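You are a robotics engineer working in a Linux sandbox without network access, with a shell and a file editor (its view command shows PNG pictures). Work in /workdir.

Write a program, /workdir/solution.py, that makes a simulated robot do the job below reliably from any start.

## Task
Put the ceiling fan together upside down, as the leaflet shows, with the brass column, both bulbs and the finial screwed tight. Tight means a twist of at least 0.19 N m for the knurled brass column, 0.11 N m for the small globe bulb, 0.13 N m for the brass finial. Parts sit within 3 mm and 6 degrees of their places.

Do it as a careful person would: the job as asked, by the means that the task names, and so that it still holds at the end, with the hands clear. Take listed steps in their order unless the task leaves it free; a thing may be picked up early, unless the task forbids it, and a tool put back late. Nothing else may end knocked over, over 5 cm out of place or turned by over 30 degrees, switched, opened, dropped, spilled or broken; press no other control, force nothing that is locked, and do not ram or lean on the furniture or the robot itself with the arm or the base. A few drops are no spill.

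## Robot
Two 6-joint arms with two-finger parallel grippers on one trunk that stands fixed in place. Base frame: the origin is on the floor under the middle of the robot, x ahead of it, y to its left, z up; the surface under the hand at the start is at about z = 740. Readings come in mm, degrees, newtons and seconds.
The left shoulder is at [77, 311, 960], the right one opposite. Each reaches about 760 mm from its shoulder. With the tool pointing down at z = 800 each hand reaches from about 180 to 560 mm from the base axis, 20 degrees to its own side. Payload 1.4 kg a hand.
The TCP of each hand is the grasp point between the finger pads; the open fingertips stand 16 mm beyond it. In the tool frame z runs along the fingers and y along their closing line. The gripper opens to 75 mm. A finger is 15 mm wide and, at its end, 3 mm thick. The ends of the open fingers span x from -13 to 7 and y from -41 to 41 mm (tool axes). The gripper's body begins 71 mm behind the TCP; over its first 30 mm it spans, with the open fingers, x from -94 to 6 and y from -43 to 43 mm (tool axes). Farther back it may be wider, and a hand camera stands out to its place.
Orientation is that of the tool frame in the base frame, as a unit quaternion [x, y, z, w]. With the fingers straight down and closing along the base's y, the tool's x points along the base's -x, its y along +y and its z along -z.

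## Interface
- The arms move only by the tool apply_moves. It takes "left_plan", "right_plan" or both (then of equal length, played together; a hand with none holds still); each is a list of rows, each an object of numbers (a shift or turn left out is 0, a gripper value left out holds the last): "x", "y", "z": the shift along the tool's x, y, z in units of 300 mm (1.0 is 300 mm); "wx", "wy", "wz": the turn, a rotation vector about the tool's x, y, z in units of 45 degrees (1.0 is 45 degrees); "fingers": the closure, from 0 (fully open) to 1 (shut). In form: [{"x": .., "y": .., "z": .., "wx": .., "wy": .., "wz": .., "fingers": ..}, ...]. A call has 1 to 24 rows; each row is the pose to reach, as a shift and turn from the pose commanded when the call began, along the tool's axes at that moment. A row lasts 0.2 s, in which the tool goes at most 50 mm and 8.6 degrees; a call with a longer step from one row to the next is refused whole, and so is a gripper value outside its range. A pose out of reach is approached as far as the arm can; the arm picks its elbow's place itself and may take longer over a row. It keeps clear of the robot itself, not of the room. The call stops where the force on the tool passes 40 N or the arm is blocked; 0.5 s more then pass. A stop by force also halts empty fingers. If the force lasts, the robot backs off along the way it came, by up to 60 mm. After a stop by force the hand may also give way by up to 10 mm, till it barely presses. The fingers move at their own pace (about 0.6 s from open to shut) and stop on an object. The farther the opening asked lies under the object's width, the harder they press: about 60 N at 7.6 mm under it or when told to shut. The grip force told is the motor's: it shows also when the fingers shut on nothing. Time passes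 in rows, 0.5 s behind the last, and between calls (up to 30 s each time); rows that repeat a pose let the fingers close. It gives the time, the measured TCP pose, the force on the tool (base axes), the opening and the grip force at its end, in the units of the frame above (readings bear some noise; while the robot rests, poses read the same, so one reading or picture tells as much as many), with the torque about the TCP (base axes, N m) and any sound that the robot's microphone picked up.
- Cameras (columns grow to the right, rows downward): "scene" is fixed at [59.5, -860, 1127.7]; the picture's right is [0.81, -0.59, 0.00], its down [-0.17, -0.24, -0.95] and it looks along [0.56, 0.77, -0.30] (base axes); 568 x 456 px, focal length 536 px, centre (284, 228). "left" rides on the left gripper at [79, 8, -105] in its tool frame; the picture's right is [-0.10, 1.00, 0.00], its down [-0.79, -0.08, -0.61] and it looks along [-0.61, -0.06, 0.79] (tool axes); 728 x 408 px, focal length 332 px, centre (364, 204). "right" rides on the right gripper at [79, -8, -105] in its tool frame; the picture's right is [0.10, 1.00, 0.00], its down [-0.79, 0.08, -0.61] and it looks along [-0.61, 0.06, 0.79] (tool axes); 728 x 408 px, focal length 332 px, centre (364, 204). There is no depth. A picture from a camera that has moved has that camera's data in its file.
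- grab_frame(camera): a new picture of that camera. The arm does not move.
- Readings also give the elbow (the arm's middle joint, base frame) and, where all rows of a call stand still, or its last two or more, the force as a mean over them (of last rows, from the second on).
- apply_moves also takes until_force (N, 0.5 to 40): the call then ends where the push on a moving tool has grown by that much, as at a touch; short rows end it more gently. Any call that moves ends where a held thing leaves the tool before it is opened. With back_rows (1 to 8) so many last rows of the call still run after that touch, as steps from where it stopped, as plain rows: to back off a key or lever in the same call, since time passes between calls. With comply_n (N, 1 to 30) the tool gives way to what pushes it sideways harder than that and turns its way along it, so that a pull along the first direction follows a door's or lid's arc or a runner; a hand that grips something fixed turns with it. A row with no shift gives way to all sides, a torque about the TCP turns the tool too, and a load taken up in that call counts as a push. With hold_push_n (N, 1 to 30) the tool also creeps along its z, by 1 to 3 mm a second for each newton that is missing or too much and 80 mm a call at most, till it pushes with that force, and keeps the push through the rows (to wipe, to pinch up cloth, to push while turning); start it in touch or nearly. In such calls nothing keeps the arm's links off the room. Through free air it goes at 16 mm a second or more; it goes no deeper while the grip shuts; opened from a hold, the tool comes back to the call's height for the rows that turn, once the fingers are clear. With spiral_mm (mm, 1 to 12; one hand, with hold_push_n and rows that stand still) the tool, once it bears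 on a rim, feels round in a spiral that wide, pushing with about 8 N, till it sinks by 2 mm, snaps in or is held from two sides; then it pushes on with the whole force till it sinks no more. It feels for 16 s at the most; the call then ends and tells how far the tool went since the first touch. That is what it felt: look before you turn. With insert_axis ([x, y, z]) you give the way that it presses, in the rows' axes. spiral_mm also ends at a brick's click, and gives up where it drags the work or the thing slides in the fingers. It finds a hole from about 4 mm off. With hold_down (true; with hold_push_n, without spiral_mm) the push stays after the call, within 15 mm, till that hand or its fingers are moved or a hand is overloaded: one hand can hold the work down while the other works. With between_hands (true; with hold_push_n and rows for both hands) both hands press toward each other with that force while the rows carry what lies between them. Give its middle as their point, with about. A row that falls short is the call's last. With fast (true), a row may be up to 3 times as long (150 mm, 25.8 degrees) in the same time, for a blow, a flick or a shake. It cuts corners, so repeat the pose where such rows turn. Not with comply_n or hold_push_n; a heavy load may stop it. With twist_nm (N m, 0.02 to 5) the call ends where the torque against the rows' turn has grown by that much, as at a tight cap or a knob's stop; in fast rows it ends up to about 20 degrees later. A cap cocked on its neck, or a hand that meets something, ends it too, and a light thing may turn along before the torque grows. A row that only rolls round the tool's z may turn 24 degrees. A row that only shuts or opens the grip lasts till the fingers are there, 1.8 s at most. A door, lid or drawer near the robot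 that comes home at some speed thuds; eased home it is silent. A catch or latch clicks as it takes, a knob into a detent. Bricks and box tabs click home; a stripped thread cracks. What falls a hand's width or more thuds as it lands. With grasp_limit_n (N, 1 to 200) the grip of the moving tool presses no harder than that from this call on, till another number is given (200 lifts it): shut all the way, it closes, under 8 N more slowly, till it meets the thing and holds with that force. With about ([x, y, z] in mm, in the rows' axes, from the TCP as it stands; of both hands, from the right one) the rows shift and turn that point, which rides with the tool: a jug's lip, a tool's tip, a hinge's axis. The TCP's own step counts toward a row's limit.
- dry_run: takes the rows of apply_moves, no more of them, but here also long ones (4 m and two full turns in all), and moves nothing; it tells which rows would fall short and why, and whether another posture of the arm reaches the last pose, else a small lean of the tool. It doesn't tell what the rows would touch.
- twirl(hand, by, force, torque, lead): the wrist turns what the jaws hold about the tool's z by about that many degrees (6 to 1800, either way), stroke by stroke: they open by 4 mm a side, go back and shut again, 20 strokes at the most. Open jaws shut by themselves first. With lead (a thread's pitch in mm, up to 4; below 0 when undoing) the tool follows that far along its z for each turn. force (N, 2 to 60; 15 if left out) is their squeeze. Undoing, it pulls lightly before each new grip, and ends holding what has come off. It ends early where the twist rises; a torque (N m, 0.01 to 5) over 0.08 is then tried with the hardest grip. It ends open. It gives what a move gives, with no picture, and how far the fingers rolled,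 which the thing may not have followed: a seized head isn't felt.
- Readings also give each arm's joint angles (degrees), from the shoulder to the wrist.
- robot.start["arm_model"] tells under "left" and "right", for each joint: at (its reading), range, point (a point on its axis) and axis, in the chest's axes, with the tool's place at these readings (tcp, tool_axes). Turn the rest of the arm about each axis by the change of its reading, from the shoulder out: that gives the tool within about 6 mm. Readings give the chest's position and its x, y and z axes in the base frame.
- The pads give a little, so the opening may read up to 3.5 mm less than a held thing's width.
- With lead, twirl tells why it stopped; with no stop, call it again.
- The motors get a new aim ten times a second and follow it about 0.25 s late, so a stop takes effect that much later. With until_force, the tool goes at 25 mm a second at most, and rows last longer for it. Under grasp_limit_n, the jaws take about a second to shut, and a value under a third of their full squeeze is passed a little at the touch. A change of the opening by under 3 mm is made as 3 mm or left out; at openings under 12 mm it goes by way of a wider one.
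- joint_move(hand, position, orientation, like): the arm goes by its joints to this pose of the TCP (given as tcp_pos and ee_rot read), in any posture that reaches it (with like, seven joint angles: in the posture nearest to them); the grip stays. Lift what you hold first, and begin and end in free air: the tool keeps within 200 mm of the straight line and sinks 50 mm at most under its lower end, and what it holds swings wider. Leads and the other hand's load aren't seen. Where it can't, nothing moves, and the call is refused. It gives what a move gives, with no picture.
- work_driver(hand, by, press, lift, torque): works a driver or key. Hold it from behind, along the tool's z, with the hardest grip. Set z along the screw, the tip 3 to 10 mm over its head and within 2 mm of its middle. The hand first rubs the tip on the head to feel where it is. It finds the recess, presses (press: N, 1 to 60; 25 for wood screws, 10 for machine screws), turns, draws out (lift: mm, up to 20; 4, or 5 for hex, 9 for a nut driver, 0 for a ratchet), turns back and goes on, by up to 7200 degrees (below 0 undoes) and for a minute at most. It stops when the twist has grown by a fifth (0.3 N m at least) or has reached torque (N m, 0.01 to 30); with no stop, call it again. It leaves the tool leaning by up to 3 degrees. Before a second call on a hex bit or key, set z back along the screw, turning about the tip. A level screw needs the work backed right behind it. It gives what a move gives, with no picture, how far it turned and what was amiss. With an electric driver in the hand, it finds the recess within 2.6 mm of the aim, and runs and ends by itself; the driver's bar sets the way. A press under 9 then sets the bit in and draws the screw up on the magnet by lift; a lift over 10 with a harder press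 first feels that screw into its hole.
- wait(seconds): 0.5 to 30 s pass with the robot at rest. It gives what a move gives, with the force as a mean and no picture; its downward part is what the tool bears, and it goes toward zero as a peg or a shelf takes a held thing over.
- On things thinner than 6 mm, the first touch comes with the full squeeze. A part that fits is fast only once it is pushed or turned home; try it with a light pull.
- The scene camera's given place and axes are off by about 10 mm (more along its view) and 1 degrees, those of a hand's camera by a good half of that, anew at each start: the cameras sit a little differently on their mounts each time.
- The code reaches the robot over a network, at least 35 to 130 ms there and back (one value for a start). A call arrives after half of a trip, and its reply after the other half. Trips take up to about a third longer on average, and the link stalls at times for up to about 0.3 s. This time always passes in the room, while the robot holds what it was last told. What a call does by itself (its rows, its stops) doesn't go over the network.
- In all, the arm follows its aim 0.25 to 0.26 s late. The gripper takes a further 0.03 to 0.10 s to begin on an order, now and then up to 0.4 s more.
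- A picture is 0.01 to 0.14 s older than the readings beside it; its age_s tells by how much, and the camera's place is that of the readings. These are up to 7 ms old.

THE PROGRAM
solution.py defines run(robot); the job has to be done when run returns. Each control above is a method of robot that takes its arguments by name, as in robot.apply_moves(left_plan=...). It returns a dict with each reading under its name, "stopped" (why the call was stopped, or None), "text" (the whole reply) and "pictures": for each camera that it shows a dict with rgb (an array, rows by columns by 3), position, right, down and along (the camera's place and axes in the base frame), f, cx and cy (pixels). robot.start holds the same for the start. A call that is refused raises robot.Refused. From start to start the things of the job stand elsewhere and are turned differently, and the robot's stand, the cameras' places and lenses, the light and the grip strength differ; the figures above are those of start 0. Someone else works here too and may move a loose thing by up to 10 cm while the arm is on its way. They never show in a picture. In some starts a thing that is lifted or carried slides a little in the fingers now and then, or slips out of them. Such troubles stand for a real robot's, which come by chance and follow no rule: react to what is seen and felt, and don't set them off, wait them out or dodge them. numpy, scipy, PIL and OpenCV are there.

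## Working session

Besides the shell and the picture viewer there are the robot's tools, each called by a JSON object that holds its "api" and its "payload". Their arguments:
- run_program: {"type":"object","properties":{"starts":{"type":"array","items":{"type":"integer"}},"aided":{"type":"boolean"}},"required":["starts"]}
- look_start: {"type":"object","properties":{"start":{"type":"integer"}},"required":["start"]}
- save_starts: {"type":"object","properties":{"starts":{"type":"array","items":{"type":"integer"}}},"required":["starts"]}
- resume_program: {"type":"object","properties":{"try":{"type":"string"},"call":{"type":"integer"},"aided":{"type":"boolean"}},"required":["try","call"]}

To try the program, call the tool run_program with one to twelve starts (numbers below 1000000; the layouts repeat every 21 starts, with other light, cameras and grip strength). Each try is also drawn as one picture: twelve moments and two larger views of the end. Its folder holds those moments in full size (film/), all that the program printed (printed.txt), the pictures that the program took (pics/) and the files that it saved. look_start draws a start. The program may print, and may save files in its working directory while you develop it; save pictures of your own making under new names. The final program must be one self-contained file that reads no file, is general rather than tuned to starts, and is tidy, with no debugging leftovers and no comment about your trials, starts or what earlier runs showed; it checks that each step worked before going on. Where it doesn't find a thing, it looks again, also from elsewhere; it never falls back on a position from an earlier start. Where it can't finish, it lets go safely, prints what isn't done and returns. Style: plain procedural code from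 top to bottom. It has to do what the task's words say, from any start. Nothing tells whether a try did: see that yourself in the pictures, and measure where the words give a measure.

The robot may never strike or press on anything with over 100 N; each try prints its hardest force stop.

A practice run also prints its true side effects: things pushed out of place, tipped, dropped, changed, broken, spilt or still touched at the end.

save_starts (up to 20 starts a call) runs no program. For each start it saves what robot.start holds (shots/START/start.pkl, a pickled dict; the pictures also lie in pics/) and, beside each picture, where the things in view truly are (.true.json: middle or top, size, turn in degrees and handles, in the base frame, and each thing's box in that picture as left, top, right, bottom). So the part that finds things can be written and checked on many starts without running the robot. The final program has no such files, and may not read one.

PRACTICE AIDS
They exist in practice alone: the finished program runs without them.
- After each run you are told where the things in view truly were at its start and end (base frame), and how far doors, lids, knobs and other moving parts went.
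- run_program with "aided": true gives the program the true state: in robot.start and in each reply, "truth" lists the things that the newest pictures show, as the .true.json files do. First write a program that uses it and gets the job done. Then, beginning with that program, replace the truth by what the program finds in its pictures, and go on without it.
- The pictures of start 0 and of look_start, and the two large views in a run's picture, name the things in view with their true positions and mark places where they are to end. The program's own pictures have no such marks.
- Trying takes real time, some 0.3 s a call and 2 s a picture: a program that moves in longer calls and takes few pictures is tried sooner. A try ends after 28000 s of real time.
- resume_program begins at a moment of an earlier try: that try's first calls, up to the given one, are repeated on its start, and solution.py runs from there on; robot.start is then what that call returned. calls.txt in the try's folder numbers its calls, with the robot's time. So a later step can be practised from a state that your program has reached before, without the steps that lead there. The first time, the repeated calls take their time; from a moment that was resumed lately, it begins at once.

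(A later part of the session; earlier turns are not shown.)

{"api": "run_program", "payload": {"starts": [69,71,75,83,78,80,63,67,65,66,79,74], "aided": true}}

```text
start 69: the program ran to its end; ended at 908 s after 516 calls; force stops 0; side effects: fan washer is still touched; picture: runs/017_start69/film.png
truly, at the start (base frame, mm): ceiling fan motor middle [515.0, 0.0, 835.0], turned -90.0 degrees; fan paddle middle [457.0, 450.0, 764.0], turned 0.0 degrees; fan paddle middle [457.0, 325.0, 764.0], turned 0.0 degrees; fan paddle middle [457.0, -325.0, 764.0], turned 0.0 degrees; fan paddle middle [457.0, -450.0, 764.0], turned 0.0 degrees; hub cover middle [447.0, 181.0, 766.0], turned -175.0 degrees; lamp pan middle [690.0, 390.0, 762.0], turned -90.0 degrees; amber lamp shade middle [710.0, -329.0, 801.0], turned 151.0 degrees; thick black washer middle [324.0, -42.0, 753.0], turned 32.0 degrees; knurled brass column middle [345.0, 45.0, 799.0], turned -90.0 degrees; small globe bulb middle [446.0, -198.0, 761.0], turned 172.0 degrees; small globe bulb middle [539.0, -171.0, 761.0], turned -129.0 degrees; brass finial middle [328.0, -188.0, 761.0], turned -110.0 degrees
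truly, at the end (base frame, mm): ceiling fan motor middle [514.0, 1.0, 835.0], turned -93.0 degrees; fan paddle middle [457.0, 450.0, 764.0], turned 0.0 degrees; fan paddle middle [457.0, 325.0, 764.0], turned 0.0 degrees; fan paddle middle [456.0, -325.0, 764.0], turned 0.0 degrees; fan paddle middle [456.0, -450.0, 764.0], turned 0.0 degrees; hub cover middle [514.0, 2.0, 867.0], turned 162.0 degrees; lamp pan middle [514.0, 2.0, 897.0], turned -92.0 degrees; amber lamp shade middle [514.0, 2.0, 939.0], turned 179.0 degrees; thick black washer middle [513.0, 2.0, 995.0], turned 22.0 degrees; small globe bulb middle [446.0, -198.0, 761.0], turned 172.0 degrees; small globe bulb middle [539.0, -170.0, 761.0], turned -129.0 degrees; brass finial middle [514.0, 1.0, 1014.0], turned 84.0 degrees; tan felt board middle [535.0, 0.0, 756.0], turned -90.0 degrees

start 71: the program ran to its end; ended at 732 s after 409 calls; force stops 0; side effects: none; picture: runs/017_start71/film.png
truly, at the start (base frame, mm): ceiling fan motor middle [519.0, -14.0, 835.0], turned -88.0 degrees; fan paddle middle [447.0, 434.0, 764.0], turned 2.0 degrees; fan paddle middle [451.0, 309.0, 764.0], turned 2.0 degrees; fan paddle middle [470.0, -341.0, 764.0], turned 2.0 degrees; fan paddle middle [474.0, -466.0, 764.0], turned 2.0 degrees; hub cover middle [513.0, 170.0, 766.0], turned -88.0 degrees; lamp pan middle [682.0, 381.0, 762.0], turned -88.0 degrees; amber lamp shade middle [706.0, -399.0, 801.0], turned -88.0 degrees; thick black washer middle [359.0, 109.0, 753.0], turned -144.0 degrees; knurled brass column middle [348.0, 25.0, 799.0], turned -88.0 degrees; small globe bulb middle [482.0, -225.0, 761.0], turned 151.0 degrees; small globe bulb middle [658.0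, -145.0, 761.0], turned -77.0 degrees; brass finial middle [428.0, -136.0, 761.0], turned 66.0 degrees; tan felt board middle [539.0, -14.0, 756.0], turned -88.0 degrees
truly, at the end (base frame, mm): ceiling fan motor middle [519.0, -14.0, 835.0], turned -89.0 degrees; fan paddle middle [447.0, 434.0, 764.0], turned 2.0 degrees; fan paddle middle [451.0, 309.0, 764.0], turned 2.0 degrees; fan paddle middle [470.0, -341.0, 764.0], turned 2.0 degrees; fan paddle middle [474.0, -466.0, 764.0], turned 2.0 degrees; hub cover middle [519.0, -15.0, 867.0], turned -109.0 degrees; lamp pan middle [518.0, -14.0, 897.0], turned -88.0 degrees; amber lamp shade middle [519.0, -14.0, 939.0], turned -39.0 degrees; thick black washer middle [519.0, -14.0, 995.0], turned -157.0 degrees; small globe bulb middle [482.0, -226.0, 761.0], turned 151.0 degrees; small globe bulb middle [658.0, -145.0, 761.0], turned -77.0 degrees; brass finial middle [519.0, -14.0, 1014.0], turned 113.0 degrees

start 75: the program ran to its end; ended at 965 s after 566 calls; force stops 0; side effects: none; picture: runs/017_start75/film.png
truly, at the start (base frame, mm): ceiling fan motor middle [515.0, 1.0, 835.0], turned -89.0 degrees; fan paddle middle [450.0, 450.0, 764.0], turned 1.0 degrees; fan paddle middle [452.0, 325.0, 764.0], turned 1.0 degrees; fan paddle middle [462.0, -325.0, 764.0], turned 1.0 degrees; fan paddle middle [464.0, -450.0, 764.0], turned 1.0 degrees; hub cover middle [512.0, 186.0, 766.0], turned -89.0 degrees; lamp pan middle [684.0, 394.0, 762.0], turned -89.0 degrees; amber lamp shade middle [696.0, -386.0, 801.0], turned -89.0 degrees; thick black washer middle [332.0, -42.0, 753.0], turned 159.0 degrees; knurled brass column middle [344.0, 43.0, 799.0], turned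 -89.0 degrees; small globe bulb middle [407.0, -213.0, 761.0], turned -128.0 degrees; small globe bulb middle [540.0, -165.0, 761.0], turned -117.0 degrees; brass finial middle [492.0, -115.0, 761.0], turned -27.0 degrees; tan felt board middle [535.0, 1.0, 756.0], turned -89.0 degrees
truly, at the end (base frame, mm): ceiling fan motor middle [515.0, 1.0, 835.0], turned -89.0 degrees; fan paddle middle [450.0, 450.0, 764.0], turned 1.0 degrees; fan paddle middle [452.0, 325.0, 764.0], turned 1.0 degrees; fan paddle middle [462.0, -325.0, 764.0], turned 1.0 degrees; fan paddle middle [464.0, -450.0, 764.0], turned 1.0 degrees; hub cover middle [514.0, 1.0, 867.0], turned -107.0 degrees; lamp pan middle [515.0, 0.0, 897.0], turned -90.0 degrees; amber lamp shade middle [514.0, 1.0, 939.0], turned -35.0 degrees; thick black washer middle [515.0, 0.0, 995.0], turned 149.0 degrees; small globe bulb middle [408.0, -213.0, 761.0], turned -127.0 degrees; small globe bulb middle [541.0, -165.0, 761.0], turned -117.0 degrees; brass finial middle [515.0, 1.0, 1014.0], turned 169.0 degrees; tan felt board middle [535.0, 1.0, 756.0], turned -89.0 degrees; ceiling fan leaflet middle [919.0, -56.0, 873.0], turned -92.0 degrees

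start 83: the program ran to its end; ended at 693 s after 399 calls; force stops 0; side effects: none; picture: runs/017_start83/film.png
truly, at the start (base frame, mm): ceiling fan motor middle [515.0, -10.0, 835.0], turned -91.0 degrees; fan paddle middle [446.0, 503.0, 754.0], turned -28.0 degrees; fan paddle middle [460.0, 315.0, 764.0], turned -1.0 degrees; fan paddle middle [453.0, -335.0, 764.0], turned -1.0 degrees; fan paddle middle [452.0, -460.0, 764.0], turned -1.0 degrees; hub cover middle [516.0, 175.0, 766.0], turned -91.0 degrees; lamp pan middle [693.0, 378.0, 762.0], turned -91.0 degrees; amber lamp shade middle [714.0, -436.0, 801.0], turned 10.0 degrees; thick black washer middle [294.0, 115.0, 753.0], turned -15.0 degrees; knurled brass column middle [345.0, 36.0, 799.0], turned -91.0 degrees; small globe bulb middle [412.0, -221.0, 761.0], turned -154.0 degrees; small globe bulb middle [588.0, -238.0, 761.0], turned -143.0 degrees; brass finial middle [328.0, -235.0, 761.0], turned -82.0 degrees; tan felt board middle [535.0, -11.0, 756.0], turned -91.0 degrees
truly, at the end (base frame, mm): ceiling fan motor middle [515.0, -10.0, 835.0], turned -91.0 degrees; fan paddle middle [446.0, 503.0, 754.0], turned -28.0 degrees; fan paddle middle [460.0, 315.0, 764.0], turned -1.0 degrees; fan paddle middle [453.0, -335.0, 764.0], turned -1.0 degrees; fan paddle middle [452.0, -460.0, 764.0], turned -1.0 degrees; hub cover middle [514.0, -10.0, 867.0], turned -111.0 degrees; lamp pan middle [515.0, -10.0, 897.0], turned -91.0 degrees; amber lamp shade middle [515.0, -10.0, 939.0], turned 54.0 degrees; thick black washer middle [514.0, -10.0, 995.0], turned 14.0 degrees; small globe bulb middle [412.0, -221.0, 761.0], turned -154.0 degrees; small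 globe bulb middle [589.0, -238.0, 761.0], turned -143.0 degrees; brass finial middle [515.0, -10.0, 1014.0], turned -162.0 degrees

start 78: the program ran to its end; ended at 812 s after 434 calls; force stops 0; side effects: none; picture: runs/017_start78/film.png
truly, at the start (base frame, mm): ceiling fan motor middle [515.0, 0.0, 835.0], turned -90.0 degrees; fan paddle middle [457.0, 450.0, 764.0], turned 0.0 degrees; fan paddle middle [457.0, 325.0, 764.0], turned 0.0 degrees; fan paddle middle [457.0, -325.0, 764.0], turned 0.0 degrees; fan paddle middle [457.0, -450.0, 764.0], turned 0.0 degrees; hub cover middle [515.0, 185.0, 766.0], turned -90.0 degrees; lamp pan middle [690.0, 390.0, 762.0], turned -90.0 degrees; amber lamp shade middle [714.0, -389.0, 801.0], turned 148.0 degrees; thick black washer middle [360.0, -54.0, 753.0], turned -143.0 degrees; knurled brass column middle [345.0, 45.0, 799.0], turned -90.0 degrees; small globe bulb middle [503.0, -250.0, 761.0], turned -54.0 degrees; small globe bulb middle [677.0, -194.0, 761.0], turned 22.0 degrees; brass finial middle [341.0, -135.0, 761.0], turned -150.0 degrees; tan felt board middle [535.0, 0.0, 756.0], turned -90.0 degrees
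truly, at the end (base frame, mm): ceiling fan motor middle [516.0, -1.0, 835.0], turned -95.0 degrees; fan paddle middle [457.0, 450.0, 764.0], turned 0.0 degrees; fan paddle middle [457.0, 325.0, 764.0], turned 0.0 degrees; fan paddle middle [457.0, -325.0, 764.0], turned 0.0 degrees; fan paddle middle [457.0, -450.0, 764.0], turned 0.0 degrees; hub cover middle [516.0, -1.0, 867.0], turned -113.0 degrees; lamp pan middle [516.0, -1.0, 897.0], turned -95.0 degrees; amber lamp shade middle [714.0, -389.0, 801.0], turned 148.0 degrees; thick black washer middle [360.0, -54.0, 753.0], turned -143.0 degrees; knurled brass column middle [516.0, -1.0, 960.0], turned -106.0 degrees; small globe bulb middle [512.0, -48.0, 922.0], turned 10.0 degrees; small globe bulb middle [520.0, 46.0, 922.0], turned -26.0 degrees; brass finial middle [341.0, -135.0, 761.0], turned -150.0 degrees

start 80: the program ran to its end; ended at 732 s after 395 calls; force stops 0; side effects: none; picture: runs/017_start80/film.png
truly, at the start (base frame, mm): ceiling fan motor middle [515.0, 0.0, 835.0], turned -90.0 degrees; fan paddle middle [457.0, 450.0, 764.0], turned 0.0 degrees; fan paddle middle [457.0, 325.0, 764.0], turned 0.0 degrees; fan paddle middle [457.0, -325.0, 764.0], turned 0.0 degrees; fan paddle middle [457.0, -450.0, 764.0], turned 0.0 degrees; hub cover middle [515.0, 185.0, 766.0], turned -90.0 degrees; lamp pan middle [690.0, 390.0, 762.0], turned -90.0 degrees; amber lamp shade middle [727.0, -340.0, 801.0], turned 19.0 degrees; thick black washer middle [312.0, -26.0, 753.0], turned 169.0 degrees; knurled brass column middle [345.0, 45.0, 799.0], turned -90.0 degrees; small globe bulb middle [459.0, -225.0, 761.0], turned 158.0 degrees; small globe bulb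 middle [667.0, -55.0, 761.0], turned 2.0 degrees; brass finial middle [332.0, -121.0, 761.0], turned 49.0 degrees; tan felt board middle [535.0, 0.0, 756.0], turned -90.0 degrees
truly, at the end (base frame, mm): ceiling fan motor middle [514.0, 1.0, 835.0], turned -96.0 degrees; fan paddle middle [457.0, 450.0, 764.0], turned 0.0 degrees; fan paddle middle [457.0, 325.0, 764.0], turned 0.0 degrees; fan paddle middle [457.0, -325.0, 764.0], turned 0.0 degrees; fan paddle middle [456.0, -450.0, 764.0], turned 0.0 degrees; hub cover middle [514.0, 1.0, 867.0], turned -106.0 degrees; lamp pan middle [514.0, 1.0, 897.0], turned -96.0 degrees; amber lamp shade middle [727.0, -340.0, 801.0], turned 19.0 degrees; thick black washer middle [312.0, -26.0, 753.0], turned 169.0 degrees; knurled brass column middle [514.0, 1.0, 960.0], turned -129.0 degrees; small globe bulb middle [509.0, -46.0, 922.0], turned 64.0 degrees; small globe bulb middle [519.0, 48.0, 922.0], turned -47.0 degrees; brass finial middle [332.0, -121.0, 761.0], turned 49.0 degrees

start 63: the program ran to its end; ended at 1327 s after 856 calls; force stops 0; side effects: fan column is still touched; picture: runs/017_start63/film.png
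truly, at the start (base frame, mm): ceiling fan motor middle [565.0, 0.0, 835.0], turned -90.0 degrees; fan paddle middle [498.0, 521.0, 754.0], turned -35.0 degrees; fan paddle middle [507.0, 325.0, 764.0], turned 0.0 degrees; fan paddle middle [507.0, -325.0, 764.0], turned 0.0 degrees; fan paddle middle [507.0, -450.0, 764.0], turned 0.0 degrees; hub cover middle [565.0, 185.0, 766.0], turned -90.0 degrees; lamp pan middle [740.0, 390.0, 762.0], turned -90.0 degrees; amber lamp shade middle [763.0, -429.0, 801.0], turned -96.0 degrees; thick black washer middle [336.0, 172.0, 752.0], turned 125.0 degrees; knurled brass column middle [395.0, 45.0, 799.0], turned -90.0 degrees; small globe bulb middle [469.0, -172.0, 761.0], turned -84.0 degrees; small globe bulb middle [719.0, -62.0, 761.0], turned -24.0 degrees; brass finial middle [355.0, -89.0, 761.0], turned -170.0 degrees
truly, at the end (base frame, mm): ceiling fan motor middle [486.0, -8.0, 835.0], turned 8.0 degrees; fan paddle middle [383.0, -147.0, 827.0], turned -127.0 degrees; fan paddle middle [346.0, 95.0, 827.0], turned 143.0 degrees; fan paddle middle [589.0, 132.0, 827.0], turned 53.0 degrees; fan paddle middle [626.0, -111.0, 827.0], turned -37.0 degrees; hub cover middle [486.0, -9.0, 867.0], turned -91.0 degrees; lamp pan middle [486.0, -8.0, 897.0], turned -81.0 degrees; amber lamp shade middle [763.0, -429.0, 801.0], turned -96.0 degrees; thick black washer middle [460.0, -364.0, 753.0], turned -29.0 degrees; knurled brass column middle [486.0, -8.0, 968.0], turned 176.0 degrees; small globe bulb middle [447.0, 355.0, 761.0], turned -138.0 degrees; small globe bulb middle [387.0, -376.0, 761.0], turned -160.0 degrees; brass finial middle [537.0, 396.0, 761.0], turned 12.0 degrees; tan felt board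 middle [585.0, 0.0, 756.0], turned -90.0 degrees

start 67: the program ran to its end; ended at 547 s after 342 calls; force stops 0; side effects: none; picture: runs/017_start67/film.png
truly, at the start (base frame, mm): ceiling fan motor middle [565.0, -50.0, 835.0], turned -90.0 degrees; fan paddle middle [533.0, 498.0, 753.0], turned -7.0 degrees; fan paddle middle [507.0, 275.0, 764.0], turned 0.0 degrees; fan paddle middle [507.0, -375.0, 764.0], turned 0.0 degrees; fan paddle middle [507.0, -500.0, 764.0], turned 0.0 degrees; hub cover middle [565.0, 135.0, 766.0], turned -90.0 degrees; lamp pan middle [740.0, 340.0, 762.0], turned -90.0 degrees; amber lamp shade middle [743.0, -467.0, 801.0], turned -99.0 degrees; thick black washer middle [429.0, 64.0, 753.0], turned -18.0 degrees; knurled brass column middle [395.0, -5.0, 799.0], turned -90.0 degrees; small globe bulb middle [441.0, -207.0, 761.0], turned 126.0 degrees; small globe bulb middle [787.0, -271.0, 761.0], turned 21.0 degrees; brass finial middle [358.0, -269.0, 761.0], turned -129.0 degrees; tan felt board middle [585.0, -50.0, 756.0], turned -90.0 degrees
truly, at the end (base frame, mm): ceiling fan motor middle [490.0, 23.0, 835.0], turned -19.0 degrees; fan paddle middle [533.0, 498.0, 753.0], turned -7.0 degrees; fan paddle middle [413.0, 179.0, 828.0], turned 116.0 degrees; fan paddle middle [645.0, 99.0, 828.0], turned 26.0 degrees; fan paddle middle [566.0, -133.0, 828.0], turned -64.0 degrees; hub cover middle [572.0, -463.0, 766.0], turned -105.0 degrees; lamp pan middle [740.0, 340.0, 762.0], turned -90.0 degrees; amber lamp shade middle [743.0, -467.0, 801.0], turned -99.0 degrees; thick black washer middle [562.0, 385.0, 753.0], turned 22.0 degrees; knurled brass column middle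 [482.0, 399.0, 799.0], turned -76.0 degrees; small globe bulb middle [388.0, -430.0, 761.0], turned -173.0 degrees; small globe bulb middle [787.0, -271.0, 761.0], turned 21.0 degrees; brass finial middle [478.0, -405.0, 761.0], turned -163.0 degrees
Stopped, as the paddle 4 is out of reach. Not done: paddle 4, cover, pan, column, bulb 1, bulb 2, shade, washer, finial.

start 65: the program ran to its end; ended at 357 s after 208 calls; force stops 0; side effects: none; picture: runs/017_start65/film.png
truly, at the start (base frame, mm): ceiling fan motor middle [565.0, -50.0, 835.0], turned -90.0 degrees; fan paddle middle [507.0, 400.0, 764.0], turned 0.0 degrees; fan paddle middle [507.0, 275.0, 764.0], turned 0.0 degrees; fan paddle middle [507.0, -375.0, 764.0], turned 0.0 degrees; fan paddle middle [506.0, -500.0, 764.0], turned 0.0 degrees; hub cover middle [565.0, 135.0, 766.0], turned -90.0 degrees; lamp pan middle [743.0, 397.0, 762.0], turned 91.0 degrees; amber lamp shade middle [779.0, -489.0, 801.0], turned -101.0 degrees; thick black washer middle [345.0, -117.0, 753.0], turned -82.0 degrees; knurled brass column middle [395.0, -5.0, 799.0], turned -90.0 degrees; small globe bulb middle [481.0, -172.0, 761.0], turned 9.0 degrees; small globe bulb middle [729.0, -37.0, 761.0], turned 50.0 degrees; brass finial middle [539.0, -167.0, 761.0], turned 86.0 degrees; tan felt board middle [585.0, -50.0, 756.0], turned -90.0 degrees
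truly, at the end (base frame, mm): ceiling fan motor middle [486.0, -2.0, 835.0], turned -134.0 degrees; fan paddle middle [507.0, 400.0, 764.0], turned 0.0 degrees; fan paddle middle [507.0, 275.0, 764.0], turned 0.0 degrees; fan paddle middle [474.0, -338.0, 759.0], turned -71.0 degrees; fan paddle middle [506.0, -500.0, 764.0], turned 0.0 degrees; hub cover middle [565.0, 135.0, 766.0], turned -90.0 degrees; lamp pan middle [743.0, 397.0, 762.0], turned 91.0 degrees; amber lamp shade middle [779.0, -489.0, 801.0], turned -101.0 degrees; thick black washer middle [402.0, -433.0, 753.0], turned -164.0 degrees; knurled brass column middle [401.0, 342.0, 799.0], turned -79.0 degrees; small globe bulb middle [403.0, -302.0, 761.0], turned 60.0 degrees; small globe bulb middle [729.0, -37.0, 761.0], turned 50.0 degrees; brass finial middle [539.0, -167.0, 761.0], turned 86.0 degrees
Stopped, as the motor is not where it was. Not done: paddle 1, paddle 2, paddle 3, paddle 4, cover, pan, column, bulb 1, bulb 2, shade, washer, finial.

start 66: the program ran to its end; ended at 1120 s after 675 calls; force stops 0; side effects: fan bulb b is still touched; picture: runs/017_start66/film.png
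truly, at the start (base frame, mm): ceiling fan motor middle [543.0, -52.0, 835.0], turned 18.0 degrees; fan paddle middle [504.0, 404.0, 764.0], turned 1.0 degrees; fan paddle middle [506.0, 279.0, 764.0], turned 1.0 degrees; fan paddle middle [516.0, -370.0, 764.0], turned 1.0 degrees; fan paddle middle [518.0, -495.0, 764.0], turned 1.0 degrees; hub cover middle [566.0, 140.0, 766.0], turned -89.0 degrees; lamp pan middle [738.0, 348.0, 762.0], turned -89.0 degrees; amber lamp shade middle [750.0, -432.0, 801.0], turned -89.0 degrees; thick black washer middle [361.0, -54.0, 753.0], turned -76.0 degrees; knurled brass column middle [398.0, -2.0, 799.0], turned -89.0 degrees; small globe bulb middle [434.0, -298.0, 761.0], turned -174.0 degrees; small globe bulb middle [642.0, -210.0, 761.0], turned 103.0 degrees; brass finial middle [521.0, -272.0, 761.0], turned -167.0 degrees
truly, at the end (base frame, mm): ceiling fan motor middle [491.0, -3.0, 835.0], turned -172.0 degrees; fan paddle middle [386.0, -141.0, 828.0], turned -127.0 degrees; fan paddle middle [353.0, 102.0, 828.0], turned 143.0 degrees; fan paddle middle [596.0, 135.0, 828.0], turned 53.0 degrees; fan paddle middle [630.0, -108.0, 828.0], turned -37.0 degrees; hub cover middle [491.0, -3.0, 867.0], turned -137.0 degrees; lamp pan middle [492.0, -3.0, 897.0], turned -83.0 degrees; amber lamp shade middle [750.0, -432.0, 801.0], turned -89.0 degrees; thick black washer middle [361.0, -54.0, 753.0], turned -76.0 degrees; knurled brass column middle [491.0, -3.0, 960.0], turned -161.0 degrees; small globe bulb middle [482.0, -397.0, 761.0], turned 124.0 degrees; small globe bulb middle [486.0, 43.0, 931.0], turned 135.0 degrees; brass finial middle [449.0, -237.0, 761.0], turned 70.0 degrees; tan felt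 board middle [589.0, -44.0, 756.0], turned -89.0 degrees

start 79: the program ran to its end; ended at 1053 s after 613 calls; force stops 0; side effects: fan column is still touched; picture: runs/017_start79/film.png
truly, at the start (base frame, mm): ceiling fan motor middle [555.0, -70.0, 835.0], turned 177.0 degrees; fan paddle middle [507.0, 400.0, 764.0], turned 0.0 degrees; fan paddle middle [507.0, 275.0, 764.0], turned 0.0 degrees; fan paddle middle [507.0, -375.0, 764.0], turned 0.0 degrees; fan paddle middle [507.0, -500.0, 764.0], turned 0.0 degrees; hub cover middle [565.0, 135.0, 766.0], turned -90.0 degrees; lamp pan middle [740.0, 340.0, 762.0], turned -90.0 degrees; amber lamp shade middle [768.0, -329.0, 801.0], turned 12.0 degrees; thick black washer middle [404.0, 156.0, 753.0], turned 163.0 degrees; knurled brass column middle [395.0, -5.0, 799.0], turned -90.0 degrees; small globe bulb middle [517.0, -246.0, 761.0], turned 141.0 degrees; small globe bulb middle [668.0, -212.0, 761.0], turned -68.0 degrees; brass finial middle [408.0, -228.0, 761.0], turned 139.0 degrees; tan felt board middle [585.0, -50.0, 756.0], turned -90.0 degrees
truly, at the end (base frame, mm): ceiling fan motor middle [485.0, -4.0, 835.0], turned -84.0 degrees; fan paddle middle [376.0, -138.0, 828.0], turned -129.0 degrees; fan paddle middle [351.0, 106.0, 828.0], turned 141.0 degrees; fan paddle middle [595.0, 131.0, 828.0], turned 51.0 degrees; fan paddle middle [620.0, -113.0, 828.0], turned -39.0 degrees; hub cover middle [486.0, -3.0, 867.0], turned -50.0 degrees; lamp pan middle [486.0, -4.0, 897.0], turned -85.0 degrees; amber lamp shade middle [768.0, -329.0, 801.0], turned 12.0 degrees; thick black washer middle [404.0, 156.0, 753.0], turned 163.0 degrees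; knurled brass column middle [485.0, -4.0, 960.0], turned -141.0 degrees; small globe bulb middle [392.0, -430.0, 761.0], turned -175.0 degrees; small globe bulb middle [468.0, -402.0, 761.0], turned -99.0 degrees; brass finial middle [400.0, -313.0, 761.0], turned -63.0 degrees; tan felt board middle [585.0, -50.0, 756.0], turned -90.0 degrees

start 74: the program ran to its end; ended at 1121 s after 659 calls; force stops 0; side effects: fan bulb b is still touched; picture: runs/017_start74/film.png
truly, at the start (base frame, mm): ceiling fan motor middle [565.0, -50.0, 835.0], turned -90.0 degrees; fan paddle middle [507.0, 400.0, 764.0], turned 0.0 degrees; fan paddle middle [507.0, 275.0, 764.0], turned 0.0 degrees; fan paddle middle [507.0, -375.0, 764.0], turned 0.0 degrees; fan paddle middle [506.0, -500.0, 764.0], turned 0.0 degrees; hub cover middle [565.0, 135.0, 766.0], turned -90.0 degrees; lamp pan middle [740.0, 340.0, 762.0], turned -90.0 degrees; amber lamp shade middle [754.0, -450.0, 801.0], turned -17.0 degrees; thick black washer middle [439.0, -60.0, 753.0], turned -167.0 degrees; knurled brass column middle [395.0, -5.0, 799.0], turned -90.0 degrees; small globe bulb middle [452.0, -252.0, 761.0], turned -147.0 degrees; small globe bulb middle [633.0, -182.0, 761.0], turned 8.0 degrees; brass finial middle [355.0, -246.0, 761.0], turned -134.0 degrees; tan felt board middle [585.0, -50.0, 756.0], turned -90.0 degrees
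truly, at the end (base frame, mm): ceiling fan motor middle [481.0, 3.0, 835.0], turned 10.0 degrees; fan paddle middle [380.0, -139.0, 828.0], turned -125.0 degrees; fan paddle middle [339.0, 103.0, 828.0], turned 145.0 degrees; fan paddle middle [581.0, 145.0, 828.0], turned 55.0 degrees; fan paddle middle [622.0, -98.0, 828.0], turned -35.0 degrees; hub cover middle [480.0, 3.0, 867.0], turned -54.0 degrees; lamp pan middle [480.0, 2.0, 897.0], turned -81.0 degrees; amber lamp shade middle [754.0, -450.0, 801.0], turned -17.0 degrees; thick black washer middle [402.0, -432.0, 753.0], turned -174.0 degrees; knurled brass column middle [481.0, 3.0, 960.0], turned -152.0 degrees; small globe bulb middle [451.0, -252.0, 761.0], turned -147.0 degrees; small globe bulb middle [473.0, 49.0, 922.0], turned 1.0 degrees; brass finial middle [479.0, -383.0, 761.0], turned -161.0 degrees; tan felt board middle [585.0, -50.0, 756.0], turned -90.0 degrees
```

```bash
cd /workdir && cat dev/tr.sh && for s in 69 71 75 83 78 80 63 67 65 66 79 74; do echo "== $s"; grep -E "FAILED|SOUND|STOPPED|END" runs/017_start$s/trace.txt | cut -c1-200 | head -30; done
```

```text
# tr.sh run [from to] : trace without looks
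awk -v a=${2:-0} -v b=${3:-99999} '$1+0>=a && $1+0<=b' /workdir/runs/$1/trace.txt | grep -v -E '^ *[0-9.]+ +#' | cut -c1-${4:-170}
== 69
 696.5  FAILED in close_on : the fingers did not get the finial
 792.7  FAILED in close_on : the fingers did not get the finial
 905.7 END ['cover', 'pan', 'column', 'shade', 'washer'] cpu 72 real 6012
== 71
 732.2 END ['cover', 'pan', 'column', 'shade', 'washer', 'finial'] cpu 64 real 4723
== 75
 491.3  FAILED in put_in : no hand can bring the finial to its seat
 526.3  FAILED in put_in : no hand can bring the finial to its seat
 555.7  FAILED in put_in : no hand can bring the finial to its seat
 585.7  FAILED in put_in : no hand can bring the finial to its seat
 594.0   FAILED in take : the finial lies otherwise than it seemed
 836.1  FAILED in close_on : the fingers did not get the finial
 961.3 END ['cover', 'pan', 'column', 'shade', 'washer'] cpu 88 real 6004
== 83
 692.5 END ['cover', 'pan', 'column', 'shade', 'washer', 'finial'] cpu 63 real 4301
== 78
 418.1   FAILED in take : the bulb 1 lies otherwise than it seemed
 811.6 END ['cover', 'pan', 'column', 'bulb 1', 'bulb 2'] cpu 78 real 4500
== 80
 404.5   FAILED in lay_down : no free way for the right arm
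 731.9 END ['cover', 'pan', 'column', 'bulb 1', 'bulb 2'] cpu 77 real 4359
== 63
 859.7   FAILED in take : the paddle 4 lies otherwise than it seemed
 884.3  FAILED in put_in : the paddle 4 is out of reach
 888.5  FAILED in put_in : the paddle 4 is out of reach
1080.2  STOPPED stopped in row 8 (left hand): the arm was blocked; the commanded pose is now the measured one
1081.0  FAILED in shove : the left arm was stopped: stopped in row 8 (left hand): the arm was blocked; the commanded pose is now the measured one
1105.1  STOPPED stopped in row 7 (right hand): the arm was blocked; the commanded pose is now the measured one
1105.9  FAILED in shove : the right arm was stopped: stopped in row 7 (right hand): the arm was blocked; the commanded pose is now the measured one
1321.4 END ['paddle 2', 'paddle 1', 'paddle 3', 'paddle 4', 'cover', 'pan'] cpu 170 real 6043
== 67
 234.6  FAILED in take : the bulb 2 lies otherwise than it seemed
 536.0  FAILED in put_in : the paddle 4 is out of reach
 541.0  FAILED in put_in : the paddle 4 is out of reach
 543.7  FAILED in put_in : the paddle 4 is out of reach
 543.7  FAILED in put_in : the paddle 4 is out of reach
 543.7  FAILED in put_in : the paddle 4 is out of reach
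 543.7 END ['paddle 2', 'paddle 1', 'paddle 3'] cpu 75 real 2497
== 65
 246.8  FAILED in lower : the paddle 2 won't go down
 285.9  FAILED in shove : the motor is not where it was
 303.5  FAILED in shove : the motor is not where it was
 319.3  FAILED in shove : the motor is not where it was
 335.3  FAILED in shove : the motor is not where it was
 351.3  FAILED in shove : the motor is not where it was
 356.1 END [] cpu 46 real 1611
== 66
  89.3  FAILED in close_on : the fingers did not get the bulb 1
 105.5  FAILED in take : the bulb 1 lies otherwise than it seemed
 125.8  FAILED in close_on : the fingers did not get the bulb 1
 279.0  SOUND heard: thud
 279.0  STOPPED stopped in row 9 (right hand): the held thing left the tool; the commanded pose is now the measured one
 279.8  FAILED in lay_down : the right arm was stopped: stopped in row 9 (right hand): the held thing left the tool; the commanded pose is now the measured one
 292.8  FAILED in take : the bulb 2 lies otherwise than it seemed
1117.8 END ['paddle 2', 'paddle 1', 'paddle 3', 'paddle 4', 'cover', 'pan', 'column'] cpu 132 real 6008
== 79
1051.2 END ['paddle 2', 'paddle 1', 'paddle 3', 'paddle 4', 'cover', 'pan'] cpu 108 real 6011
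== 74
 128.4  STOPPED stopped in row 5 (right hand): the held thing left the tool; the commanded pose is now the measured one
 129.2  FAILED in lay_down : the right arm was stopped: stopped in row 5 (right hand): the held thing left the tool; the commanded pose is now the measured one
 214.0   STOPPED stopped in row 8 (right hand): the held thing left the tool; the commanded pose is now the measured one
 214.8   FAILED in take : the right arm was stopped: stopped in row 8 (right hand): the held thing left the tool; the commanded pose is now the measured one
1115.8 END ['paddle 2', 'paddle 1', 'paddle 3', 'paddle 4', 'cover', 'pan', 'column'] cpu 125 real 6003
```

```bash
cd /workdir && cat src/l_hand.py src/m_screw.py
```

```text
# ---------------------------------------------------------------- taking and laying down

def rise(hand, way, least):
    """Moves the hand along a way, by at least so much and on till it has room."""
    angles = angles_for(hand, shift(np.outer(np.arange(10, 141, 10), way)) @ tool_of(hand))
    room = clearance(hand, angles, scene_of(arm=other_hand(hand)), reach=15)
    blocked = (leeway(angles) < -3) | (room < np.maximum.accumulate(room).clip(0, 8) - 3) & (np.maximum.accumulate(room) > 0)
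    scores = np.where(np.maximum.accumulate(blocked), -np.inf, room + np.minimum(np.arange(10, 141, 10), least))
    follow(hand, angles[:scores.argmax() + 1], 0.35, free=False)


def leave(hand):
    rise(hand, retreat(tool_of(hand)), 50)


def approach(hand, name, grasp):
    """Brings the open fingers round a part, by way of a close look at it."""
    park(other_hand(hand))
    set_fingers(hand, GRIPS[kind_of(name)].opening)
    tool = pose_of_frame(name) @ grasp
    way = retreat(tool)
    travel(hand, angles_for(hand, shift(way * LIFTS[-1]) @ tool))
    scan(hand, name)
    if name not in job.frames:
        raise Failed("the %s is not where it was" % name)
    if is_loose(name):
        level(name)
        change = six_of(inv(tool) @ pose_of_frame(name) @ grasp)
        if length(change[:3]) > 15 or length(change[3:]) > 20 or not grasp_comfort(hand, name, pose_of_frame(name), grasp[None])[0]:
            raise Failed("the %s lies otherwise than it seemed" % name)
    slide(hand, shift(way * 18) @ pose_of_frame(name) @ grasp)
    if look(hand, name).share < 0.25 and is_loose(name):
        raise Failed("the %s is not where it was" % name)
    for _ in range(3):
        slide(hand, pose_of_frame(name) @ grasp, 0.3)
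        look(hand, name)
        if length((tool_of(hand) - pose_of_frame(name) @ grasp)[:3, 3]) < 2.2:
            break


def close_on(hand, name, squeeze=None):
    """Shuts the fingers on a part and returns its pose in the hand."""
    own = GRIPS[kind_of(name)]
    set_fingers(hand, 0, squeeze or own.squeeze)
    if not grips(hand, name):
        raise Failed("the fingers did not get the %s" % name)
    hold = inv(tool_of(hand)) @ pose_of_frame(name)
    return shift(-apply(hold, own.point) * Y) @ hold


def take(hand, name, grasp):
    approach(hand, name, grasp)
    if is_loose(name):
        job.taken_from = pose_of_frame(name)
    attach(name, hand, close_on(hand, name), [1.5, 0.7, 1.5, 2, 3, 2])
    rise(hand, Z, 40)
    check_hold(hand, name)


def posture_for(hand, name, pose):
    """The angles at which the held part has this pose."""
    return angles_for(hand, pose @ inv(job.frames[name][1]))


def carry(hand, name, pose):
    travel(hand, posture_for(hand, name, pose))
    check_hold(hand, name)


def lay_down(hand, name, pose):
    """Lays the held part on the felt. The fingers stay round it till it has come to rest."""
    own = GRIPS[kind_of(name)]
    carry(hand, name, shift(35 * Z) @ pose)
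    slide(hand, shift(6 * Z) @ pose @ inv(job.frames[name][1]), 0.25)
    if apply(pose_of_frame(name) - pose, own.point)[2] > 15:
        job.shunned.append(body_of(name, pose))
        raise Failed("something lies where the %s was to go" % name)
    slide(hand, shift(-1.5 * Z) @ pose @ inv(job.frames[name][1]), 0.25, push=-1.5 * Z, free=False)
    laid = shift(((pose_of_frame(name) - pose)[:3, 3]) * [1, 1, 0]) @ pose
    set_fingers(hand, own.width + 4)
    attach(name, *resting_place(name, inv(pose_of_frame("board")) @ laid))
    pause(1)
    set_fingers(hand, own.opening)
    look(hand, name)
    leave(hand)
    scan(hand, name)


def plan_move(name):
    """The hand, grasp and new pose with which a loose part is best moved."""
    level(name)
    grasps, merit = moving_grasps(name)
    return best_move(name, HANDS, grasps, [merit * grasp_comfort(hand, name, pose_of_frame(name), grasps) for hand in HANDS])[1:]


def move_aside(name):
    hand, grasp, pose = plan_move(name)
    if hand is None:
        raise Failed("the %s is out of reach" % name)
    take(hand, name, grasp)
    lay_down(hand, name, pose)


def miss_of_motor(goal):
    """The shift, and the turn in degrees, that would bring the motor to a pose."""
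    now = pose_of_frame("motor")
    return (goal - now)[:2, 3], turn_of(goal @ inv(now))[2]


def shove(goal):
    """Slides and turns the motor to a pose by its spindle, taking some of its weight."""
    for tries in range(4):
        way, angle = miss_of_motor(goal)
        if length(way) < 10 + 4 * tries and abs(angle) < 5 + 1.5 * tries:
            return
        hand, grasp, pose = best_shove(goal)
        if hand is None:
            break
        approach(hand, "motor", grasp)
        hold = close_on(hand, "motor")
        for effort in (0.9, 1, 1.2, 1.4):
            way, angle = miss_of_motor(pose)
            if length(way) < 8 and abs(angle) < 4:
                break
            push = effort * unit(np.r_[way, 0.8 * angle]) * [7.5, 7.5, 0.28]
            slide(hand, pose @ inv(hold), 0.35, push=np.r_[push[:2], 8], twist=push[2], free=False)
            follow(hand, angles_for(hand, [shift(((pose @ inv(hold) - tool_of(hand))[2, 3]) * Z) @ tool_of(hand)]), free=False)
            now = inv(pose_of_frame("board")) @ tool_of(hand) @ hold
            attach("motor", "board", shift(now[:3, 3] * [1, 1, 0]) @ spin(Z, heading(now[:3, 0])), [5, 5, 0.2, 0.1, 0.1, 4])
            look(hand)
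        set_fingers(hand, GRIPS["motor"].opening)
        loosen("motor", [1.5, 1.5, 0, 0, 0, 1.5])
        leave(hand)
        scan(hand)
    else:
        way, angle = miss_of_motor(goal)
        if length(way) < 25 and abs(angle) < 11:
            return
    raise Failed("the motor can't be brought into place")


# ---------------------------------------------------------------- seating a part

def seat_pose(name):
    """The part's seat, turned as the part now is, as far as it may be."""
    carrier, pose = job.seats[name]
    pose = pose_of_frame(carrier) @ pose
    turned = heading((inv(pose) @ pose_of_frame(name))[:3, 0])
    return pose @ spin(Z, turned if is_round(name) else turned - wrap(turned, 180))


def offset(name):
    """Where a part's tip is from its place in the seat, and how the part is turned from that."""
    pose, now, tip = seat_pose(name), pose_of_frame(name), SEATS[kind_of(name)].tip
    return np.r_[apply(now, tip) - apply(pose, tip), turn_of(now @ inv(pose))]


def tip_rates(hand, name, angles):
    """How the held part's tip moves with each joint, in mm a degree."""
    links = true_links(hand, angles)
    tip = apply(links[6] @ job.frames[name][1], SEATS[kind_of(name)].tip)
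    return np.radians(np.cross(joint_axes(links), tip - links[:6, :3, 3])).T


def look_twice(hand, name):
    """Looks at the held part with the hand's own camera, and then from the side with the other one."""
    look(hand, name)
    check_hold(hand, name, other_hand(hand))


def hover_posture(hand, name):
    """The posture from which the shoulder alone brings the part down into the mouth of its seat."""
    angles = posture_for(hand, name, shift(SEATS[kind_of(name)].entry * Z) @ seat_pose(name))
    angles[1] += 7 / tip_rates(hand, name, angles)[2, 1]
    return angles


def line_up(hand, name, farther):
    """Brings the part just over the mouth of its seat: first with all joints, then finely with the wrist."""
    own = SEATS[kind_of(name)]
    slide(hand, true_links(hand, hover_posture(hand, name) - [0.3, 0.6, 0.6, 0.7, 0.6, 0.6])[6], 0.3)
    look_twice(hand, name)
    for _ in range(4):
        goal = hover_posture(hand, name)
        settle(hand, goal)
        errors = job.angles[hand] - goal
        miss = tip_rates(hand, name, goal) @ errors
        if length(miss[:2]) < 2.5 and abs(miss[2]) < 3 and np.abs(errors).max() < 0.7:
            break
    look_twice(hand, name)
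    for _ in range(10):
        rates = tip_rates(hand, name, job.angles[hand])
        aim = own.entry * Z + farther * unit(-rates[:, 3] * [1, 1, 0])
        trim = np.linalg.solve(rates[:, [1, 3, 4]], aim - offset(name)[:3])[1:]
        misses = (rates[:2, 3:5] - np.outer(rates[:2, 1], rates[2, 3:5]) / rates[2, 1]) * trim
        if length(misses.sum(1)) < own.slack:
            break
        settle(hand, job.angles[hand] + np.r_[0, 0, 0, trim, 0], 3 + np.flatnonzero(length(misses.T) > 0.45 * own.slack))


def sink(hand, name, depth):
    """Lowers the held part with the shoulder alone."""
    rows = 3 + int(abs(depth) / 6)
    change = np.eye(6)[1] * -depth / tip_rates(hand, name, job.angles[hand])[2, 1]
    drive(hand, job.angles[hand] + np.outer(np.arange(1, rows + 1) / rows, change), free=False)


def rub(hand, name):
    """Rubs a part that rests on the rim of its seat from side to side, so that it finds its way in."""
    rates = tip_rates(hand, name, job.angles[hand])
    out, sweeps = unit(-rates[:, 3] * [1, 1, 0]), np.arange(1, 19) / 3
    way = np.outer(sweeps / 3, out) + np.outer(1.6 * np.arcsin(np.sin(sweeps * np.pi)), np.cross(Z, out)) - 2.5 * Z
    rows = np.tile(job.angles[hand], (len(way), 1))
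    rows[:, [1, 3, 4]] += np.linalg.solve(rates[:, [1, 3, 4]], way.T).T
    drive(hand, rows, push=-Z, free=False)


def enter(hand, name, pose):
    """Gets the held part into the mouth of its seat. After misses, it aims a little farther and nearer."""
    own = SEATS[kind_of(name)]
    for farther in (0, 0, 1.5, -1.5, 0, 3, -3):
        line_up(hand, name, farther)
        for _ in range(2):
            sink(hand, name, offset(name)[2] - own.entry + 7)
            if not own.entry - min(own.depth, 5) < offset(name)[2] < own.entry - 2:
                break
        if offset(name)[2] > own.entry - min(own.depth / 2, 3.5):
            rub(hand, name)
        look_twice(hand, name)
        entered = offset(name)[2] < own.entry - min(own.depth - 2.7, 3.5) and length(offset(name)[:2]) < 2 + 2 * own.slack
        if entered and (kind_of(name) not in THREADS or bites(hand, name)):
            return
        slide(hand, shift((own.entry + 14 - offset(name)[2]) * Z) @ tool_of(hand), 0.3, free=False)
        swing(hand, name, turn_of(pose @ inv(seat_pose(name)))[2])
    raise Failed("the %s won't go in" % name)


def lower(hand, name):
    """Lets an entered part down onto its seat, pressing harder where it catches."""
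    push = 1
    while push < 9:
        height = offset(name)[2]
        goal = shift(max(height - 20, -4) * Z) @ seat_pose(name)
        slide(hand, goal @ inv(job.frames[name][1]), 0.15, push=-push * Z, free=False)
        if not 1 < offset(name)[2] < height - 3:
            look_twice(hand, name)
            if offset(name)[2] < 1.5:
                return
            push *= 2
    raise Failed("the %s won't go down" % name)


def make_sure(hand, name):
    """Looks whether a part is still in its seat."""
    for _ in range(2):
        seen = look(hand, name)
        if seen.share > 0.25 or seen.amount < plain_amount(name):
            return
        loosen(name, SEATS[kind_of(name)].play + [0, 0, 3, 0, 0, 0])
    forget(name)
    raise Failed("the %s has not stayed in its seat" % name)


def let_go(hand, name):
    """Opens the fingers from a part that the fan now bears, and takes the hand away."""
    carrier = job.seats[name][0]
    height = max(offset(name)[2], 0) if kind_of(name) in THREADS else 0
    pose = shift(height * Z) @ inv(pose_of_frame(carrier)) @ seat_pose(name)
    set_fingers(hand, GRIPS[kind_of(name)].width + 12)
    attach(name, carrier, pose, SEATS[kind_of(name)].play)
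    look(other_hand(hand), name)
    look(hand, name)
    leave(hand)
    look(other_hand(hand), name)
    make_sure(hand, name)


# ---------------------------------------------------------------- screwing
# The arms can't stand a hand upright over the fan. So a slanting hand rolls the loose part down its thread
# between the fingers, and then grips it and swings round its axis to tighten it.

MARGIN = 0.12       # N m more than tight, as the joints' friction shows in the twist that is read


def swing(hand, name, angle, **options):
    """Swings the hand round a part's axis."""
    if abs(angle) > 3:
        turns = spin(Z, np.linspace(0, angle, int(abs(angle) / 3) + 2)[1:], seat_pose(name)[:3, 3])
        follow(hand, angles_for(hand, turns @ tool_of(hand)), 0.4, free=False, **options)


def bites(hand, name):
    """Turns an entered part into its thread, and tries with a light pull whether that holds it."""
    swing(hand, name, -SWING, push=-3 * Z)
    follow(hand, [job.angles[hand]], free=False)
    tool, height = tool_of(hand), offset(name)[2]
    slide(hand, shift(10 * Z) @ tool, 0.2, push=Z, free=False)
    look_twice(hand, name)
    if offset(name)[2] > height + 5:
        return False
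    slide(hand, tool, 0.3, free=False)
    look_twice(hand, name)
    return True


def roll(hand, name, grasp):
    """Strokes a part with the left finger going out and with the right one coming back, which turns it clockwise."""
    tool = shift(-THREADS[kind_of(name)].below * Z) @ pose_of_frame(name) @ grasp
    out = unit(tool[:3, 2] * [1, 1, 0])
    places = np.r_[0, np.tile([0, 0.25, 0.75, 1, 1, 0.75, 0.25, 0], 5), 0]
    sides = np.r_[0, np.tile(np.repeat([-1, 1], 4), 5), 0]
    drive(hand, angles_for(hand, shift(np.outer(places, out) * STROKE) @ tool),
          push=3.5 * np.outer(sides, np.cross(Z, out)), free=False)


def roll_down(hand, name, grasp):
    """Rolls a part down till it is home or sinks no more."""
    advance, heights = THREADS[kind_of(name)].advance, [np.inf, offset(name)[2]]
    set_fingers(hand, GRIPS[kind_of(name)].width + 4)
    for _ in range(16):
        roll(hand, name, grasp)
        carrier, pose = job.frames[name]
        job.frames[name] = (carrier, shift(-np.clip(heights[-1], 0, advance) * Z) @ pose)
        loosen(name, [0, 0, 0.7 * advance, 0, 0, 0])
        make_sure(hand, name)
        heights.append(offset(name)[2])
        if not 0.3 < heights[-1] < heights[-3] - 0.5 * advance:
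            return


def twist_of(hand, axis):
    """The twist with which the hand is turning clockwise about an upright axis through this point."""
    lever = (tool_of(hand)[:3, 3] - axis) / 1000
    return job.reply[hand + "_torque"][2] + np.cross(lever, job.reply[hand + "_contact_force"])[2]


def tighten(hand, name, wanted, before):
    """Grips a part hard and swings it round, step by step, till it bears the wanted twist. Returns the twist reached."""
    close_on(hand, name, THREADS[kind_of(name)].squeeze)
    tool, axis, angle, twist = tool_of(hand), seat_pose(name)[:3, 3], 0.0, 0.0
    while angle < SWING and twist < wanted:
        step = np.clip(30 * (wanted - max(twist, before)), 3, 8)
        angles = np.linspace(angle, min(angle + step, SWING), 3)[1:]
        drive(hand, angles_for(hand, spin(Z, -angles, axis) @ tool), twist=-max(twist, 0), free=False)
        angle, twist = angles[-1], twist_of(hand, axis)
        if twist > wanted:
            pause()
            twist = (twist + twist_of(hand, axis)) / 2
    set_fingers(hand, GRIPS[kind_of(name)].width + 12)
    return twist


def screw_tight(name):
    """Screws a part down till it bears more than the tight twist. Much more than that would turn the whole fan."""
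    hand, rolling, gripping = best_turning_grasp(name)
    approach(hand, name, rolling)
    tight, margin, twist = THREADS[kind_of(name)].tight, MARGIN, 0.0
    for _ in range(20):
        if twist < 0.11:
            roll_down(hand, name, rolling)
        slide(hand, pose_of_frame(name) @ gripping, 0.3)
        twist = tighten(hand, name, tight + margin, twist)
        loosen("motor", [0.5, 0.5, 0, 0, 0, 1])
        slide(hand, pose_of_frame(name) @ rolling, 0.3)
        make_sure(hand, name)
        if twist >= tight + margin:
            leave(hand)
            make_sure(hand, name)
            if offset(name)[2] > 4:
                raise Failed("the %s binds before it is home" % name)
            return
        if twist > tight + 0.05:
            margin = max(margin - 0.02, 0.06)
    raise Failed("the %s does not get tight" % name)
```

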